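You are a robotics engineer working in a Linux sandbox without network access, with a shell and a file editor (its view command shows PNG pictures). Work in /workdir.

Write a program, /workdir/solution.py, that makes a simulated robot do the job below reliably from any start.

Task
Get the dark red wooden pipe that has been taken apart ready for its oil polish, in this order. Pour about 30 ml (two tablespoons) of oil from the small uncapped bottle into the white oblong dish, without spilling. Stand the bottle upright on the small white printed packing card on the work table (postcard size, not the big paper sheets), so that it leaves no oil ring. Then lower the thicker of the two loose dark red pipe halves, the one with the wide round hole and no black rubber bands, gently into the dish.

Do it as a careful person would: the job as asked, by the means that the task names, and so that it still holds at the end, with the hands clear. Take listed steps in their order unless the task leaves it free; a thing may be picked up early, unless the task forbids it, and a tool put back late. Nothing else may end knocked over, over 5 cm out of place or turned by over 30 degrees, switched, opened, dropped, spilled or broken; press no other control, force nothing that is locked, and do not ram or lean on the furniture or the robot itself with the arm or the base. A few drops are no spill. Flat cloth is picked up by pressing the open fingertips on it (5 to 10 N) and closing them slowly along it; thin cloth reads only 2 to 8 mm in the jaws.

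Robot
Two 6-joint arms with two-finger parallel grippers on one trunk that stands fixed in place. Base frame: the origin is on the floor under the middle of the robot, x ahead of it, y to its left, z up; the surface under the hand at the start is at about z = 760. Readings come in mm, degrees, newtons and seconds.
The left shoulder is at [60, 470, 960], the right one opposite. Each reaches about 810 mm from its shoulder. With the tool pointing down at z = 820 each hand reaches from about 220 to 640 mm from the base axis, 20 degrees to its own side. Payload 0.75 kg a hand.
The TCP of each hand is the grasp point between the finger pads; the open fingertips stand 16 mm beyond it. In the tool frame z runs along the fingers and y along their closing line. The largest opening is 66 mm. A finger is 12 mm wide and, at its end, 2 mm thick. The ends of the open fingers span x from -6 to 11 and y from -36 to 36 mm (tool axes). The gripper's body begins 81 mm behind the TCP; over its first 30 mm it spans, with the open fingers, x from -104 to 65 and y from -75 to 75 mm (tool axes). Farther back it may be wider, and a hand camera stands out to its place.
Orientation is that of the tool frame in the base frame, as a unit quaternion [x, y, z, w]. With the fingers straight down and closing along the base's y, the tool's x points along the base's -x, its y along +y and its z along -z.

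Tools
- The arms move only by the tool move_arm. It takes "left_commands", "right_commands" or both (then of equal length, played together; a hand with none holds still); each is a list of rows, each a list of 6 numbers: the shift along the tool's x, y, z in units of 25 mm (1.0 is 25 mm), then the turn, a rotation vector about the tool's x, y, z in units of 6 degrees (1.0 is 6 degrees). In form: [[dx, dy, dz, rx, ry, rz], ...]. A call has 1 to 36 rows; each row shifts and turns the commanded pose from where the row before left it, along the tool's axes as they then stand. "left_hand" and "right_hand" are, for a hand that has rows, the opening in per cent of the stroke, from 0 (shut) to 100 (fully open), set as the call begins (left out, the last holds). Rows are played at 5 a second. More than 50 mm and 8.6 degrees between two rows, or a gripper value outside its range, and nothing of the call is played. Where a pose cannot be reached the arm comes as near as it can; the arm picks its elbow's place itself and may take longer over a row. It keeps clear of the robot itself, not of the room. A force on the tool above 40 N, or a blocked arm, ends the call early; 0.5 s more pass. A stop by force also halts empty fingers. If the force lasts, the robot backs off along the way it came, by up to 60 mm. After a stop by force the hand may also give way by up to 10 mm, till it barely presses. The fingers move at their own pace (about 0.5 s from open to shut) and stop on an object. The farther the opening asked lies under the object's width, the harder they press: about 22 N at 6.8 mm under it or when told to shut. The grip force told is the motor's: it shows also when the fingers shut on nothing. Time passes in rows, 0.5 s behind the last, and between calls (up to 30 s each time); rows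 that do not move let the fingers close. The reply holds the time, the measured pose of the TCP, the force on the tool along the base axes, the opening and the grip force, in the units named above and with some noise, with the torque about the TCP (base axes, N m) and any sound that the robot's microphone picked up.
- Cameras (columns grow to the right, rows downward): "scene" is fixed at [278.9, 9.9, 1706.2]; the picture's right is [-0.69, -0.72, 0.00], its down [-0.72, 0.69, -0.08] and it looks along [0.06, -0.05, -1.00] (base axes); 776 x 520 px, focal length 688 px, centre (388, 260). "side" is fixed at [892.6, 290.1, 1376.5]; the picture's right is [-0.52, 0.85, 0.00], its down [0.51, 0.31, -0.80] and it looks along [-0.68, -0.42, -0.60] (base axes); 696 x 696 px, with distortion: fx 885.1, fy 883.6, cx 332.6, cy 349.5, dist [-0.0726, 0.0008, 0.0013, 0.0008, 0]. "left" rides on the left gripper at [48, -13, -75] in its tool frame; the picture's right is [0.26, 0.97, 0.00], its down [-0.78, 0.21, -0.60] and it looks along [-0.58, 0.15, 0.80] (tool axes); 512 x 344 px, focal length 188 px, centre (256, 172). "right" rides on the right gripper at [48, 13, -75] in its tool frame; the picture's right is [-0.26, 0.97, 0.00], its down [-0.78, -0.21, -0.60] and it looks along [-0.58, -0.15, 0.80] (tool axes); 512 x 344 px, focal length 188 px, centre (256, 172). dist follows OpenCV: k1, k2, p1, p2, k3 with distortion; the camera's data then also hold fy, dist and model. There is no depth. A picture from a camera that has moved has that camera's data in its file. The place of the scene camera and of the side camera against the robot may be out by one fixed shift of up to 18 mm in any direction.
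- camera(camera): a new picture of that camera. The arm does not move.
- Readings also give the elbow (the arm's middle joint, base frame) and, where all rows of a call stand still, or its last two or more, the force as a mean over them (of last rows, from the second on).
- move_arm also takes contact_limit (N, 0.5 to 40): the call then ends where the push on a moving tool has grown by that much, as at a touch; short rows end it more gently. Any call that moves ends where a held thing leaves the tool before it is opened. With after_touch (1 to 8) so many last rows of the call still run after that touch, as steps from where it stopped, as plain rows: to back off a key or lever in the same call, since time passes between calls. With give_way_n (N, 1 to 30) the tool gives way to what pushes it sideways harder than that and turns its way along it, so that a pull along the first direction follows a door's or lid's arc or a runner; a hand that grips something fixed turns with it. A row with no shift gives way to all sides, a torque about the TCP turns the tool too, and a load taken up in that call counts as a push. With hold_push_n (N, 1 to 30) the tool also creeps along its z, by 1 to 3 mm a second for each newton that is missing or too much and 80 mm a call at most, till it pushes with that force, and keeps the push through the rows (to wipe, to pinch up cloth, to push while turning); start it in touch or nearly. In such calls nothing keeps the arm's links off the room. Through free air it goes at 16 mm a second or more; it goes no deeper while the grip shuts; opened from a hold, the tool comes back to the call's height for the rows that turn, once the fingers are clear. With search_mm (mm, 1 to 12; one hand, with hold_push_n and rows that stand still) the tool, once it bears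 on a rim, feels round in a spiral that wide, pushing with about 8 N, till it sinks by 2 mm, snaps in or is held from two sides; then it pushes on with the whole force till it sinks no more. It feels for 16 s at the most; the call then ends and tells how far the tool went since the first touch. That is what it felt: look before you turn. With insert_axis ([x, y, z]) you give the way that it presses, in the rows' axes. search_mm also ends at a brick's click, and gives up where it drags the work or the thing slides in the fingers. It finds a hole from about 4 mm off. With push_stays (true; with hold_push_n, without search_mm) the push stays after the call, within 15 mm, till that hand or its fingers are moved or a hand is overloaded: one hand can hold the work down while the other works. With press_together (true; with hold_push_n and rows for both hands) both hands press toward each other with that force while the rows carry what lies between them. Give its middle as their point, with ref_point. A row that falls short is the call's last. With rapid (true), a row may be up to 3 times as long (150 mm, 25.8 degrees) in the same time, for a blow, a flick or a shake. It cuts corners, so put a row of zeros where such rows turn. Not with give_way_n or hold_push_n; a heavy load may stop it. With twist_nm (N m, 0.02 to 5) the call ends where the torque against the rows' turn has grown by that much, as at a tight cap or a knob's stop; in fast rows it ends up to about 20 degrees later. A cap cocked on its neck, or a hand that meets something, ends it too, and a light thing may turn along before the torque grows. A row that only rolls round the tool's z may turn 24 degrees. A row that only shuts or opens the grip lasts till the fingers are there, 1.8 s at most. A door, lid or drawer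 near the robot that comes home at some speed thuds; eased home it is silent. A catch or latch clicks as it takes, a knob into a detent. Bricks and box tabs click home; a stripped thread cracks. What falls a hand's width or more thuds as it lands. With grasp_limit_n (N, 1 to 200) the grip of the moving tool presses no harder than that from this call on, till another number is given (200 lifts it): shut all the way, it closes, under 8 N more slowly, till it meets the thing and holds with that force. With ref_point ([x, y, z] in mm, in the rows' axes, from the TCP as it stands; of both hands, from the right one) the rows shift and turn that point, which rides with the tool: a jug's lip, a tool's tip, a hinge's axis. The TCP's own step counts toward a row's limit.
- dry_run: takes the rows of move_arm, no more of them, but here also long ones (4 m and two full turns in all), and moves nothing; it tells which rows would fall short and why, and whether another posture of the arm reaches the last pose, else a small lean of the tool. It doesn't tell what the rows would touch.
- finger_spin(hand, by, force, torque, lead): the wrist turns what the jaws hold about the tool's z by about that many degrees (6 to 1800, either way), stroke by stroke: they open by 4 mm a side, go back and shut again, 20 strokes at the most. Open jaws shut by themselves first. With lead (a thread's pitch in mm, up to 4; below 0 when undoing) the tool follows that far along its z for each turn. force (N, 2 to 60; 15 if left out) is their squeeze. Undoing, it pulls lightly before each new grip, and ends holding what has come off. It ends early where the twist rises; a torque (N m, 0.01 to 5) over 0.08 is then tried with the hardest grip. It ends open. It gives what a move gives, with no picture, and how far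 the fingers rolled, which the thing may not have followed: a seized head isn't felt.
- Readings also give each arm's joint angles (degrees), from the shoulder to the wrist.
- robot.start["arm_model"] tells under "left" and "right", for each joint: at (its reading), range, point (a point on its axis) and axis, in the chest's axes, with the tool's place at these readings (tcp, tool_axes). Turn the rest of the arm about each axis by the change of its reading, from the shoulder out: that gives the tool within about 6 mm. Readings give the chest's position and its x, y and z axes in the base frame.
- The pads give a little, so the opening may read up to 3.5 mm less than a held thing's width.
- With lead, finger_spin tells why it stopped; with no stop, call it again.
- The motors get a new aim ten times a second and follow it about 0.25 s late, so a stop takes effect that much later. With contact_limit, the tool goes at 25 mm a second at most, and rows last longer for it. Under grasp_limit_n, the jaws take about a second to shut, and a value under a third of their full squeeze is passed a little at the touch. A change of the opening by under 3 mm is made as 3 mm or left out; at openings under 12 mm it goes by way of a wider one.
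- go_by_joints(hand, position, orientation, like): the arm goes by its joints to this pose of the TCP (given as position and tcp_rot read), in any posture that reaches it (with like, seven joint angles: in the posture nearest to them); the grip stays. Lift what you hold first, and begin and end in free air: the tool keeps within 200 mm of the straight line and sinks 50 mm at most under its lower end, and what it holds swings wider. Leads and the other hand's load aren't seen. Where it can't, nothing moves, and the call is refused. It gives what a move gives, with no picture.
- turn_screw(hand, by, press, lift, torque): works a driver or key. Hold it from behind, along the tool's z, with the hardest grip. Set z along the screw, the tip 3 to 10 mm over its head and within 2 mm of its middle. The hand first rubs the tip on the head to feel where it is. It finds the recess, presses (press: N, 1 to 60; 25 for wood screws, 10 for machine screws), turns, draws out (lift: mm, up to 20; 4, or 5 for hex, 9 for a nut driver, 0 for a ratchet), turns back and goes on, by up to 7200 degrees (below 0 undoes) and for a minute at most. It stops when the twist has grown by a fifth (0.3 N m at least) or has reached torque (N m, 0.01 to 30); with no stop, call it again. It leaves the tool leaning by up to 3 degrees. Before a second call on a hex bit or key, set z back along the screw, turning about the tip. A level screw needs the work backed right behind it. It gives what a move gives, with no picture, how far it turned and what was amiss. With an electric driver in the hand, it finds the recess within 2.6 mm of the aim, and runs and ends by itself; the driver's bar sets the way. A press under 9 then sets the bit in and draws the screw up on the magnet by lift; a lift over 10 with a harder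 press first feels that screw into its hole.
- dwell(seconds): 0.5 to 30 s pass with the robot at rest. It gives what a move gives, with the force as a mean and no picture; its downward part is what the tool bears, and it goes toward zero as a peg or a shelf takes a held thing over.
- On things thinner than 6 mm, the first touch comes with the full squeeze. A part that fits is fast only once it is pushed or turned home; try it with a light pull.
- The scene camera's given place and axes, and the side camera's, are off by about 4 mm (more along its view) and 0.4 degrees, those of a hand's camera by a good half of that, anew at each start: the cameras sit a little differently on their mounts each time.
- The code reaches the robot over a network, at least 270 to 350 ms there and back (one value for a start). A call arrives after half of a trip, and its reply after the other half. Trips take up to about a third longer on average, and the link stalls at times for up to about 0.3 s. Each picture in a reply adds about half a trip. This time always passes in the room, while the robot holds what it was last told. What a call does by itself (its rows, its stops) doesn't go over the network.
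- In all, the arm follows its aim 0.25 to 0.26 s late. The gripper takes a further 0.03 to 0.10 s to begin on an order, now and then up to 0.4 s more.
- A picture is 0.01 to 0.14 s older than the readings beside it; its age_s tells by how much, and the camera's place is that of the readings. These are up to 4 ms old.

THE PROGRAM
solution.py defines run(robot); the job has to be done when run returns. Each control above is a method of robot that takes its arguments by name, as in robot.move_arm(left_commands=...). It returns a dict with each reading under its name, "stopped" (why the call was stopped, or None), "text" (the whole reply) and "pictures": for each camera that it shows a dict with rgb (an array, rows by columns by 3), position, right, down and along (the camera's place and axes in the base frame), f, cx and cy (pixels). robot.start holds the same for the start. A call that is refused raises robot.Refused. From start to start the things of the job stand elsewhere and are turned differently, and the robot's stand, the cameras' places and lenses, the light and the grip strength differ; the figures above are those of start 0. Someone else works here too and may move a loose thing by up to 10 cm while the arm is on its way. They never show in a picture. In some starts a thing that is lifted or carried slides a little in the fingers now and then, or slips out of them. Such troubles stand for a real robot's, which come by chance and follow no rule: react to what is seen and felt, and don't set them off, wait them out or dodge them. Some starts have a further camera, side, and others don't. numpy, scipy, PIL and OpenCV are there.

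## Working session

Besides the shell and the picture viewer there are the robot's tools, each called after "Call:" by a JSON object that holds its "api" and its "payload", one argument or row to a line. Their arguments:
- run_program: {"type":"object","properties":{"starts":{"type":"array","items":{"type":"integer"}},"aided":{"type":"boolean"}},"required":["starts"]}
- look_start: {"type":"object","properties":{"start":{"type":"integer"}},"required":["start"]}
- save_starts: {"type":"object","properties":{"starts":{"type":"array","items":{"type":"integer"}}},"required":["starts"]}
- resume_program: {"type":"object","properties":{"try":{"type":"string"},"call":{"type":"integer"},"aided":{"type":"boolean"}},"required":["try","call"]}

Start 0 reads:
t: 0.0
left_position: [263.8, 120.6, 1094.3]
left_tcp_rot: [0.001, 1.0, 0.004, -0.004]
left_contact_force: [0.7, -0.1, 0.4]
left_moment: [0.01, 0.0, 0.02]
left_grip_width: 66.1
left_grip_force: 0.0
left_joint angles: [59.7, 10.0, 0.0, 70.5, 0.1, 100.1, 59.6]
left_elbow: [116.2, 374.0, 1245.0]
right_position: [382.7, -168.7, 983.5]
right_tcp_rot: [-0.001, 1.0, -0.004, -0.003]
right_contact_force: [-0.3, -0.8, -0.8]
right_moment: [0.04, -0.01, 0.01]
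right_grip_width: 66.1
right_grip_force: 0.1
right_joint angles: [43.1, 17.5, 0.0, 81.2, 0.0, 81.9, 42.9]
right_elbow: [167.0, -370.0, 1228.0]
chest position: [-0.1, 0.0, 960.0]
chest axes: [[1.0, -0.0002, 0.0], [0.0002, 1.0, 0.0], [0.0, 0.0, 1.0]]
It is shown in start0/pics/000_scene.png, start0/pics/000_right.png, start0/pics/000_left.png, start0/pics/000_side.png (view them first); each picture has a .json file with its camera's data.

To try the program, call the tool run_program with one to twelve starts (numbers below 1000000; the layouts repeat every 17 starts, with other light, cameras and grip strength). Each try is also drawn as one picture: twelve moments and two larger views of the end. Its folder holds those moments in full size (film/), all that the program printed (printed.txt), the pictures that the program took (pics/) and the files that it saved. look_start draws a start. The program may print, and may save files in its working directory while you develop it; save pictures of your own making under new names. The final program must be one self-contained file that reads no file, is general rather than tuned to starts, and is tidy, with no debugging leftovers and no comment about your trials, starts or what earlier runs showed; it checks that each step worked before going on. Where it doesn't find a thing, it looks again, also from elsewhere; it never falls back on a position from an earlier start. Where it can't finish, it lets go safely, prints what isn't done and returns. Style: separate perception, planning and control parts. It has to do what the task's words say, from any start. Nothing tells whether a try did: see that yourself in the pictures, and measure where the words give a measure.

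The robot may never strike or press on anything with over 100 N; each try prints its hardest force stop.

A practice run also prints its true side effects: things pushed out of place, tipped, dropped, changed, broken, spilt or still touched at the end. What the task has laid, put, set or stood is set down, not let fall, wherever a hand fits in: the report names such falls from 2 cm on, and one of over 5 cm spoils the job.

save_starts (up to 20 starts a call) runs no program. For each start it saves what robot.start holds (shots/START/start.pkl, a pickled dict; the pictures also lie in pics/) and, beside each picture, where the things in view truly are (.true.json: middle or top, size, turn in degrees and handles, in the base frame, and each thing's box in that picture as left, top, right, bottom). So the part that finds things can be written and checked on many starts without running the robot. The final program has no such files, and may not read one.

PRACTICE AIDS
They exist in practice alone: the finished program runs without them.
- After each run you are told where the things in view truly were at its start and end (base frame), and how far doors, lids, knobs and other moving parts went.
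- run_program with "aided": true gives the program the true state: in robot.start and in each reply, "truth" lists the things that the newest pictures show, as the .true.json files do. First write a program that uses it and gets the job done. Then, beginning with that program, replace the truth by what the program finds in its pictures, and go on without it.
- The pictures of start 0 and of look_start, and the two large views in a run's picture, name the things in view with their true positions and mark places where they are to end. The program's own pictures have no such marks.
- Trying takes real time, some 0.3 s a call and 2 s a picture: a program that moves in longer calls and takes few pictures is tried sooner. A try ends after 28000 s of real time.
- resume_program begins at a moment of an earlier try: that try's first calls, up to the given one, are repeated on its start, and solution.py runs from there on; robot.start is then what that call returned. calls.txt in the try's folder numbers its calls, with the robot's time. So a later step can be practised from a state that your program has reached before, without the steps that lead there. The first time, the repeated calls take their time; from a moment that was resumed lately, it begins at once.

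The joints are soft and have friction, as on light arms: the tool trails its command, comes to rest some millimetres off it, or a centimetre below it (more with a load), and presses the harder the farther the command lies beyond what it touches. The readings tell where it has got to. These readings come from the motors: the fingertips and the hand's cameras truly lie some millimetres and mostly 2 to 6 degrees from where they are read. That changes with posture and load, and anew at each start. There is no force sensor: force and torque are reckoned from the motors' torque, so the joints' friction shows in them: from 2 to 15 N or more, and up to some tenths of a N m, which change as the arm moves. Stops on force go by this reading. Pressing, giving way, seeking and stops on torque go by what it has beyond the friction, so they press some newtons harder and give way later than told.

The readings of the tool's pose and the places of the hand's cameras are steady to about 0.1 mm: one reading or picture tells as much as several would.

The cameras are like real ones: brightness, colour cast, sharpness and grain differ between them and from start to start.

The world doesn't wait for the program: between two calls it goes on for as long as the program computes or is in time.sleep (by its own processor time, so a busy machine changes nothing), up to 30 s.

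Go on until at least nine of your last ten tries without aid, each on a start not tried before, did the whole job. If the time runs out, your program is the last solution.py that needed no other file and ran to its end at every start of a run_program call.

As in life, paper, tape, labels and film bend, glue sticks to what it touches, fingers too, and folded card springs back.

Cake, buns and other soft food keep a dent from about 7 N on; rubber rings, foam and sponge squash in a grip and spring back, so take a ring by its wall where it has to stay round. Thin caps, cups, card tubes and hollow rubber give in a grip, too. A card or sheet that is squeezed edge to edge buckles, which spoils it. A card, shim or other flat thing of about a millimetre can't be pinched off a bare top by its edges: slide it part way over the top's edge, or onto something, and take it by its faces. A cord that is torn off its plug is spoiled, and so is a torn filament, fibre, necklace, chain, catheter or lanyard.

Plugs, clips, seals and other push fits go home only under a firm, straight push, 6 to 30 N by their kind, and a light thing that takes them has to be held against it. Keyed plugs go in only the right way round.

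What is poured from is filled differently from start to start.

```bash
cd /workdir; ls -laR . | head -50; cat start0/pics/*.json; nproc; free -g; python3 -c "import cv2, scipy, numpy, sys; print(cv2.__version__, scipy.__version__, numpy.__version__, sys.version)"
```

```text
.:
total 16
drwxr-xr-x  4 agent agent 4096 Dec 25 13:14 .
drwxr-xr-x 22 root  root  4096 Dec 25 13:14 ..
drwxr-xr-x  2 agent agent 4096 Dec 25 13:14 pics
drwxr-xr-x  3 agent agent 4096 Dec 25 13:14 start0

./pics:
total 8
drwxr-xr-x 2 agent agent 4096 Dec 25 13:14 .
drwxr-xr-x 4 agent agent 4096 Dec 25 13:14 ..

./start0:
total 12
drwxr-xr-x 3 agent agent 4096 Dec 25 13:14 .
drwxr-xr-x 4 agent agent 4096 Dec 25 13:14 ..
drwxr-xr-x 2 agent agent 4096 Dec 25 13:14 pics

./start0/pics:
total 1564
drwxr-xr-x 2 agent agent   4096 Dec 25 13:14 .
drwxr-xr-x 3 agent agent   4096 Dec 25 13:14 ..
-rw-r--r-- 1 agent agent    196 Jan  1  1970 000_left.json
-rw-r--r-- 1 agent agent 252746 Jan  1  1970 000_left.png
-rw-r--r-- 1 agent agent    198 Jan  1  1970 000_right.json
-rw-r--r-- 1 agent agent 221845 Jan  1  1970 000_right.png
-rw-r--r-- 1 agent agent    190 Jan  1  1970 000_scene.json
-rw-r--r-- 1 agent agent 482793 Jan  1  1970 000_scene.png
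-rw-r--r-- 1 agent agent    274 Jan  1  1970 000_side.json
-rw-r--r-- 1 agent agent 611826 Jan  1  1970 000_side.png
{"position": [214.7, 107.4, 1169.4], "right": [-0.2565, 0.9665, 0.0094], "down": [0.7796, 0.2012, 0.5931], "along": [0.5714, 0.1595, -0.8051], "f": 187.9, "cx": 256.0, "cy": 172.0, "age_s": 0.077}{"position": [335.5, -156.2, 1059.1], "right": [0.2524, 0.9676, -0.0091], "down": [0.7802, -0.198, 0.5934], "along": [0.5724, -0.1568, -0.8049], "f": 187.9, "cx": 256.0, "cy": 172.0, "age_s": 0.077}{"position": [278.9, 9.9, 1706.2], "right": [-0.6918, -0.7221, 0.0], "down": [-0.72, 0.6897, -0.077], "along": [0.0556, -0.0533, -0.997], "f": 687.8, "cx": 388.0, "cy": 260.0, "age_s": 0.08}{"position": [892.6, 290.1, 1376.5], "right": [-0.5238, 0.8519, 0.0], "down": [0.5087, 0.3128, -0.8021], "along": [-0.6833, -0.4201, -0.5972], "f": 885.1, "cx": 332.6, "cy": 349.5, "fy": 883.6, "dist": [-0.0726, 0.0008, 0.0013, 0.0008, 0], "model": "radial", "age_s": 0.095}2
               total        used        free      shared  buff/cache   available
Mem:               3           0           3           0           0           3
Swap:              0           0           0
4.12.0 1.16.1 2.3.5 3.13.15 (main, Aug  5 2026, 12:25:43) [GCC 15.3.0]
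```

View /workdir/start0/pics/000_scene.png

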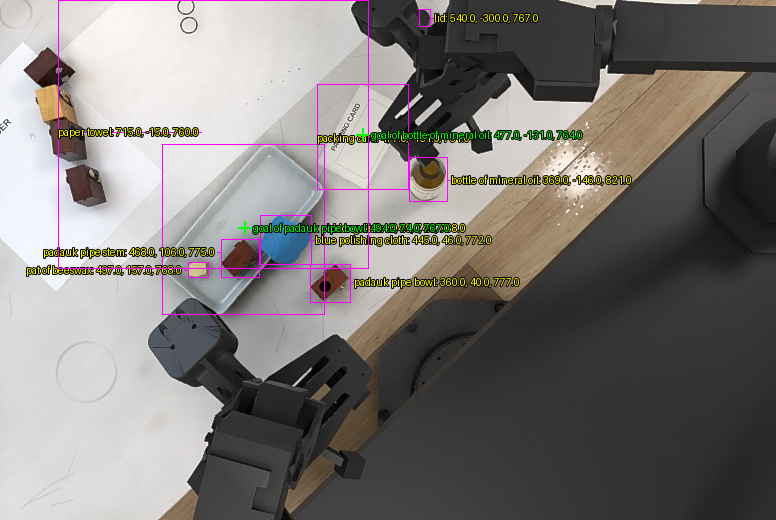

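View /workdir/start0/pics/000_side.png

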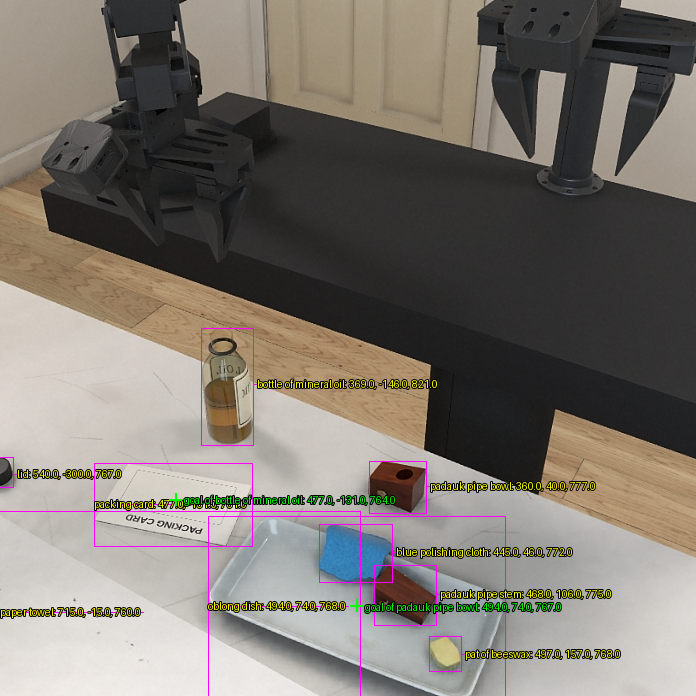

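View /workdir/start0/pics/000_right.png

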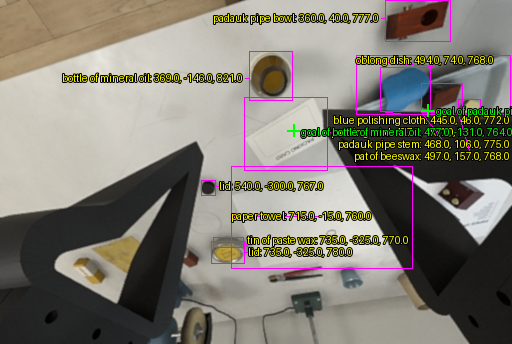

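View /workdir/start0/pics/000_left.png

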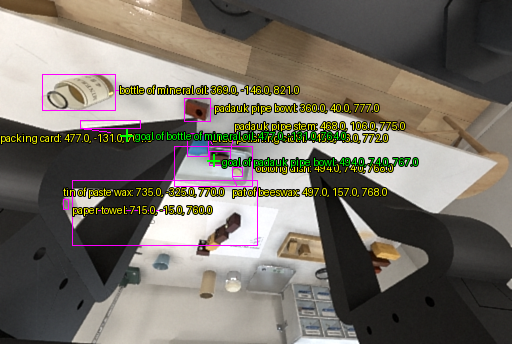

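Call:
{"api": "save_starts", "payload": {
  "starts": [0,1,2,3,4,5,6,7,8,9,10,11,12,13,14,15,16]
}}

```text
shots/0: start.pkl, pics/000_scene.true.json, pics/000_right.true.json, pics/000_left.true.json, pics/000_side.true.json
shots/1: start.pkl, pics/000_scene.true.json, pics/000_right.true.json, pics/000_left.true.json, pics/000_side.true.json
shots/2: start.pkl, pics/000_scene.true.json, pics/000_right.true.json, pics/000_left.true.json, pics/000_side.true.json
shots/3: start.pkl, pics/000_scene.true.json, pics/000_right.true.json, pics/000_left.true.json, pics/000_side.true.json
shots/4: start.pkl, pics/000_scene.true.json, pics/000_right.true.json, pics/000_left.true.json, pics/000_side.true.json
shots/5: start.pkl, pics/000_scene.true.json, pics/000_right.true.json, pics/000_left.true.json, pics/000_side.true.json
shots/6: start.pkl, pics/000_scene.true.json, pics/000_right.true.json, pics/000_left.true.json, pics/000_side.true.json
shots/7: start.pkl, pics/000_scene.true.json, pics/000_right.true.json, pics/000_left.true.json, pics/000_side.true.json
shots/8: start.pkl, pics/000_scene.true.json, pics/000_right.true.json, pics/000_left.true.json, pics/000_side.true.json
shots/9: start.pkl, pics/000_scene.true.json, pics/000_right.true.json, pics/000_left.true.json, pics/000_side.true.json
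shots/10: start.pkl, pics/000_scene.true.json, pics/000_right.true.json, pics/000_left.true.json, pics/000_side.true.json
shots/11: start.pkl, pics/000_scene.true.json, pics/000_right.true.json, pics/000_left.true.json, pics/000_side.true.json
shots/12: start.pkl, pics/000_scene.true.json, pics/000_right.true.json, pics/000_left.true.json, pics/000_side.true.json
shots/13: start.pkl, pics/000_scene.true.json, pics/000_right.true.json, pics/000_left.true.json, pics/000_side.true.json
shots/14: start.pkl, pics/000_scene.true.json, pics/000_right.true.json, pics/000_left.true.json, pics/000_side.true.json
shots/15: start.pkl, pics/000_scene.true.json, pics/000_right.true.json, pics/000_left.true.json, pics/000_side.true.json
shots/16: start.pkl, pics/000_scene.true.json, pics/000_right.true.json, pics/000_left.true.json, pics/000_side.true.json
```

```bash
cd /workdir; ls -R shots/0 shots/1; cat shots/0/pics/000_scene.true.json; echo; cat shots/0/pics/000_right.true.json; echo; python3 -c "
import pickle
d=pickle.load(open('shots/0/start.pkl','rb'))
for k,v in d.items():
    if k=='pictures':
        for c,p in v.items(): print(c,{a:(b.shape if hasattr(b,'shape') and a=='rgb' else b) for a,b in p.items()})
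    else: print(k,':',v)
"
```

```text
shots/0:
pics
start.pkl

shots/0/pics:
000_left.json
000_left.png
000_left.true.json
000_right.json
000_right.png
000_right.true.json
000_scene.json
000_scene.png
000_scene.true.json
000_side.json
000_side.png
000_side.true.json

shots/1:
pics
start.pkl

shots/1/pics:
000_left.json
000_left.png
000_left.true.json
000_right.json
000_right.png
000_right.true.json
000_scene.json
000_scene.png
000_scene.true.json
000_side.json
000_side.png
000_side.true.json
{"time_s": 0.0, "things": [{"name": "bottle of mineral oil", "centre": [369.0, -146.0, 821.0], "size": [46.0, 46.0, 123.0], "yaw": -111.0, "tilt": 0, "foot_top_z": [760.0, 883.0], "box": [409, 157, 447, 201]}, {"name": "oblong dish", "centre": [494.0, 74.0, 768.0], "size": [224.0, 110.0, 17.0], "yaw": 97.0, "tilt": 0, "foot_top_z": [760.0, 777.0], "box": [162, 144, 324, 314]}, {"name": "packing card", "centre": [477.0, -131.0, 761.0], "size": [127.0, 76.0, 2.0], "yaw": -72.0, "tilt": 0, "foot_top_z": [760.0, 761.0], "box": [317, 84, 408, 189]}, {"name": "padauk pipe bowl", "centre": [360.0, 40.0, 777.0], "size": [45.0, 34.0, 35.0], "yaw": -90.0, "tilt": 0, "foot_top_z": [760.0, 795.0], "box": [310, 264, 350, 302]}, {"name": "lid", "centre": [540.0, -300.0, 767.0], "size": [27.0, 27.0, 14.0], "yaw": -90.0, "tilt": 0, "foot_top_z": [760.0, 774.0], "box": [419, 9, 430, 26]}, {"name": "blue polishing cloth", "centre": [445.0, 46.0, 772.0], "corners": [[476.0, 28.0, 767.0], [462.0, 75.0, 770.0], [417.0, 62.0, 764.0], [427.0, 15.0, 767.0]], "top_z": 780.0, "own_corners": [[476.0, 28.0, 767.0], [462.0, 75.0, 770.0], [417.0, 62.0, 764.0], [427.0, 15.0, 767.0]], "lies_open": 0.95, "box": [260, 215, 311, 264]}, {"name": "padauk pipe stem", "centre": [468.0, 106.0, 775.0], "size": [45.0, 34.0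, 22.0], "yaw": -90.0, "tilt": 0, "foot_top_z": [764.0, 786.0], "box": [221, 239, 259, 277]}, {"name": "pat of beeswax", "centre": [497.0, 157.0, 768.0], "size": [26.0, 21.0, 8.0], "yaw": 59.0, "tilt": 0, "foot_top_z": [764.0, 772.0], "box": [188, 262, 208, 277]}, {"name": "paper towel", "centre": [715.0, -15.0, 760.0], "corners": [[855.0, -265.0, 763.0], [855.0, 235.0, 760.0], [575.0, 235.0, 761.0], [575.0, -265.0, 762.0]], "top_z": 763.0, "own_corners": [[575.0, 235.0, 761.0], [575.0, -265.0, 762.0], [855.0, -265.0, 763.0], [855.0, 235.0, 760.0]], "lies_open": 1.0, "box": [58, 0, 368, 268]}, {"name": "lid", "centre": [735.0, -325.0, 780.0], "size": [82.0, 82.0, 10.0], "yaw": -78.0, "tilt": 0, "foot_top_z": [775.0, 785.0]}, {"name": "tin of paste wax", "centre": [735.0, -325.0, 770.0], "size": [74.0, 74.0, 21.0], "yaw": -78.0, "tilt": 0, "foot_top_z": [760.0, 781.0]}]}
{"time_s": 0.0, "things": [{"name": "bottle of mineral oil", "centre": [369.0, -146.0, 821.0], "size": [46.0, 46.0, 123.0], "yaw": -111.0, "tilt": 0, "foot_top_z": [760.0, 883.0], "box": [249, 51, 292, 100]}, {"name": "oblong dish", "centre": [494.0, 74.0, 768.0], "size": [224.0, 110.0, 17.0], "yaw": 97.0, "tilt": 0, "foot_top_z": [760.0, 777.0], "box": [356, 55, 510, 114]}, {"name": "packing card", "centre": [477.0, -131.0, 761.0], "size": [127.0, 76.0, 2.0], "yaw": -72.0, "tilt": 0, "foot_top_z": [760.0, 761.0], "box": [244, 97, 327, 170]}, {"name": "padauk pipe bowl", "centre": [360.0, 40.0, 777.0], "size": [45.0, 34.0, 35.0], "yaw": -90.0, "tilt": 0, "foot_top_z": [760.0, 795.0], "box": [385, 0, 450, 41]}, {"name": "lid", "centre": [540.0, -300.0, 767.0], "size": [27.0, 27.0, 14.0], "yaw": -90.0, "tilt": 0, "foot_top_z": [760.0, 774.0], "box": [201, 180, 215, 195]}, {"name": "blue polishing cloth", "centre":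 [445.0, 46.0, 772.0], "corners": [[476.0, 28.0, 767.0], [462.0, 75.0, 770.0], [417.0, 62.0, 764.0], [427.0, 15.0, 767.0]], "top_z": 780.0, "own_corners": [[476.0, 28.0, 767.0], [462.0, 75.0, 770.0], [417.0, 62.0, 764.0], [427.0, 15.0, 767.0]], "lies_open": 0.95, "box": [380, 67, 430, 111]}, {"name": "padauk pipe stem", "centre": [468.0, 106.0, 775.0], "size": [45.0, 34.0, 22.0], "yaw": -90.0, "tilt": 0, "foot_top_z": [764.0, 786.0], "box": [421, 83, 462, 112]}, {"name": "pat of beeswax", "centre": [497.0, 157.0, 768.0], "size": [26.0, 21.0, 8.0], "yaw": 59.0, "tilt": 0, "foot_top_z": [764.0, 772.0], "box": [458, 99, 480, 113]}, {"name": "paper towel", "centre": [715.0, -15.0, 760.0], "corners": [[855.0, -265.0, 763.0], [855.0, 235.0, 760.0], [575.0, 235.0, 761.0], [575.0, -265.0, 762.0]], "top_z": 763.0, "own_corners": [[575.0, 235.0, 761.0], [575.0, -265.0, 762.0], [855.0, -265.0, 763.0], [855.0, 235.0, 760.0]], "lies_open": 1.0, "box": [231, 166, 412, 268]}, {"name": "lid", "centre": [735.0, -325.0, 780.0], "size": [82.0, 82.0, 10.0], "yaw": -78.0, "tilt": 0, "foot_top_z": [775.0, 785.0], "box": [211, 241, 244, 263]}, {"name": "tin of paste wax", "centre": [735.0, -325.0, 770.0], "size": [74.0, 74.0, 21.0], "yaw": -78.0, "tilt": 0, "foot_top_z": [760.0, 781.0], "box": [213, 237, 243, 247]}]}
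stopped : None
text : t: 0.0
left_position: [263.8, 120.6, 1094.3]
left_tcp_rot: [0.001, 1.0, 0.004, -0.004]
left_contact_force: [0.7, -0.1, 0.4]
left_moment: [0.01, 0.0, 0.02]
left_grip_width: 66.1
left_grip_force: 0.0
left_joint angles: [59.7, 10.0, 0.0, 70.5, 0.1, 100.1, 59.6]
left_elbow: [116.2, 374.0, 1245.0]
right_position: [382.7, -168.7, 983.5]
right_tcp_rot: [-0.001, 1.0, -0.004, -0.003]
right_contact_force: [-0.3, -0.8, -0.8]
right_moment: [0.04, -0.01, 0.01]
right_grip_width: 66.1
right_grip_force: 0.1
right_joint angles: [43.1, 17.5, 0.0, 81.2, 0.0, 81.9, 42.9]
right_elbow: [167.0, -370.0, 1228.0]
chest position: [-0.1, 0.0, 960.0]
chest axes: [[1.0, -0.0002, 0.0], [0.0002, 1.0, 0.0], [0.0, 0.0, 1.0]]
t : 0.0
left_position : [263.8, 120.6, 1094.3]
left_tcp_rot : [0.001, 1.0, 0.004, -0.004]
left_contact_force : [0.7, -0.1, 0.4]
left_moment : [0.01, 0.0, 0.02]
left_grip_width : 66.1
left_grip_force : 0.0
left_joint angles : [59.7, 10.0, 0.0, 70.5, 0.1, 100.1, 59.6]
left_elbow : [116.2, 374.0, 1245.0]
right_position : [382.7, -168.7, 983.5]
right_tcp_rot : [-0.001, 1.0, -0.004, -0.003]
right_contact_force : [-0.3, -0.8, -0.8]
right_moment : [0.04, -0.01, 0.01]
right_grip_width : 66.1
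right_grip_force : 0.1
right_joint angles : [43.1, 17.5, 0.0, 81.2, 0.0, 81.9, 42.9]
right_elbow : [167.0, -370.0, 1228.0]
chest position : [-0.1, 0.0, 960.0]
chest axes : [[1.0, -0.0002, 0.0], [0.0002, 1.0, 0.0], [0.0, 0.0, 1.0]]
scene {'position': array([ 278.9,    9.9, 1706.2]), 'right': array([-0.6918, -0.7221,  0.    ]), 'down': array([-0.72  ,  0.6897, -0.077 ]), 'along': array([ 0.0556, -0.0533, -0.997 ]), 'f': 687.8, 'cx': 388.0, 'cy': 260.0, 'age_s': 0.08, 'rgb': (520, 776, 3)}
right {'position': array([ 335.5, -156.2, 1059.1]), 'right': array([ 0.2524,  0.9676, -0.0091]), 'down': array([ 0.7802, -0.198 ,  0.5934]), 'along': array([ 0.5724, -0.1568, -0.8049]), 'f': 187.9, 'cx': 256.0, 'cy': 172.0, 'age_s': 0.077, 'rgb': (344, 512, 3)}
left {'position': array([ 214.7,  107.4, 1169.4]), 'right': array([-0.2565,  0.9665,  0.0094]), 'down': array([0.7796, 0.2012, 0.5931]), 'along': array([ 0.5714,  0.1595, -0.8051]), 'f': 187.9, 'cx': 256.0, 'cy': 172.0, 'age_s': 0.077, 'rgb': (344, 512, 3)}
side {'position': array([ 892.6,  290.1, 1376.5]), 'right': array([-0.5238,  0.8519,  0.    ]), 'down': array([ 0.5087,  0.3128, -0.8021]), 'along': array([-0.6833, -0.4201, -0.5972]), 'f': 885.1, 'cx': 332.6, 'cy': 349.5, 'fy': 883.6, 'dist': array([-0.0726,  0.0008,  0.0013,  0.0008,  0.    ]), 'model': 'radial', 'age_s': 0.095, 'rgb': (696, 696, 3)}
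arm_model : {'left': {'at': [59.68, 10.02, 0.0, 70.52, 0.14, 100.14, 59.62], 'range': [[-175.0, 175.0], [-104.0, 70.0], [0.0, 0.0], [2.0, 178.0], [-175.0, 175.0], [-105.0, 126.0], [-175.0, 175.0]], 'point': [[60.0, 470.0, -48.0], [60.0, 470.0, 0.0], [60.0, 470.0, 0.0], [116.0, 374.3, 285.1], [215.5, 204.0, 317.9], [265.3, 118.8, 334.4], [264.5, 119.8, 229.6]], 'axis': [[0.0, 0.0, -1.0], [0.8633, 0.5048, 0.0], [0.0, 0.0, 0.0], [0.8633, 0.5048, 0.0], [-0.4979, 0.8515, -0.1643], [0.8635, 0.5044, -0.0024], [0.008, -0.0091, 0.9999]], 'slides': [False, False, False, False, False, False, False], 'tcp': [263.8, 120.7, 134.6], 'tool_axes': [[-1.0, 0.0007, 0.0072], [0.0008, 1.0, 0.0091], [-0.0072, 0.0091, -0.9999]]}, 'right': {'at': [43.05, 17.47, 0.0, 81.19, 0.01, 81.93, 42.87], 'range': [[-175.0, 175.0], [-104.0, 70.0], [0.0, 0.0], [2.0, 178.0], [-175.0, 175.0], [-105.0, 126.0], [-175.0, 175.0]], 'point': [[60.0, -470.0, -48.0], [60.0, -470.0, 0.0], [60.0, -470.0, 0.0], [167.3, -369.8, 268.3], [311.8, -234.8, 238.2], [384.0, -167.3, 223.2], [383.2, -168.0, 118.4]], 'axis': [[0.0, 0.0, 1.0], [-0.6827, 0.7307, 0.0], [0.0, 0.0, 0.0], [-0.6827, 0.7307, 0.0], [0.7224, 0.6749, -0.1505], [-0.6827, 0.7307, 0.0001], [-0.0076, -0.0069, -0.9999]], 'slides': [False, False, False, False, False, False, False], 'tcp': [382.6, -168.7, 23.4], 'tool_axes': [[-1.0, -0.0024, 0.0068], [-0.0025, 1.0, -0.0069], [-0.0068, -0.0069, -1.0]]}}
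```

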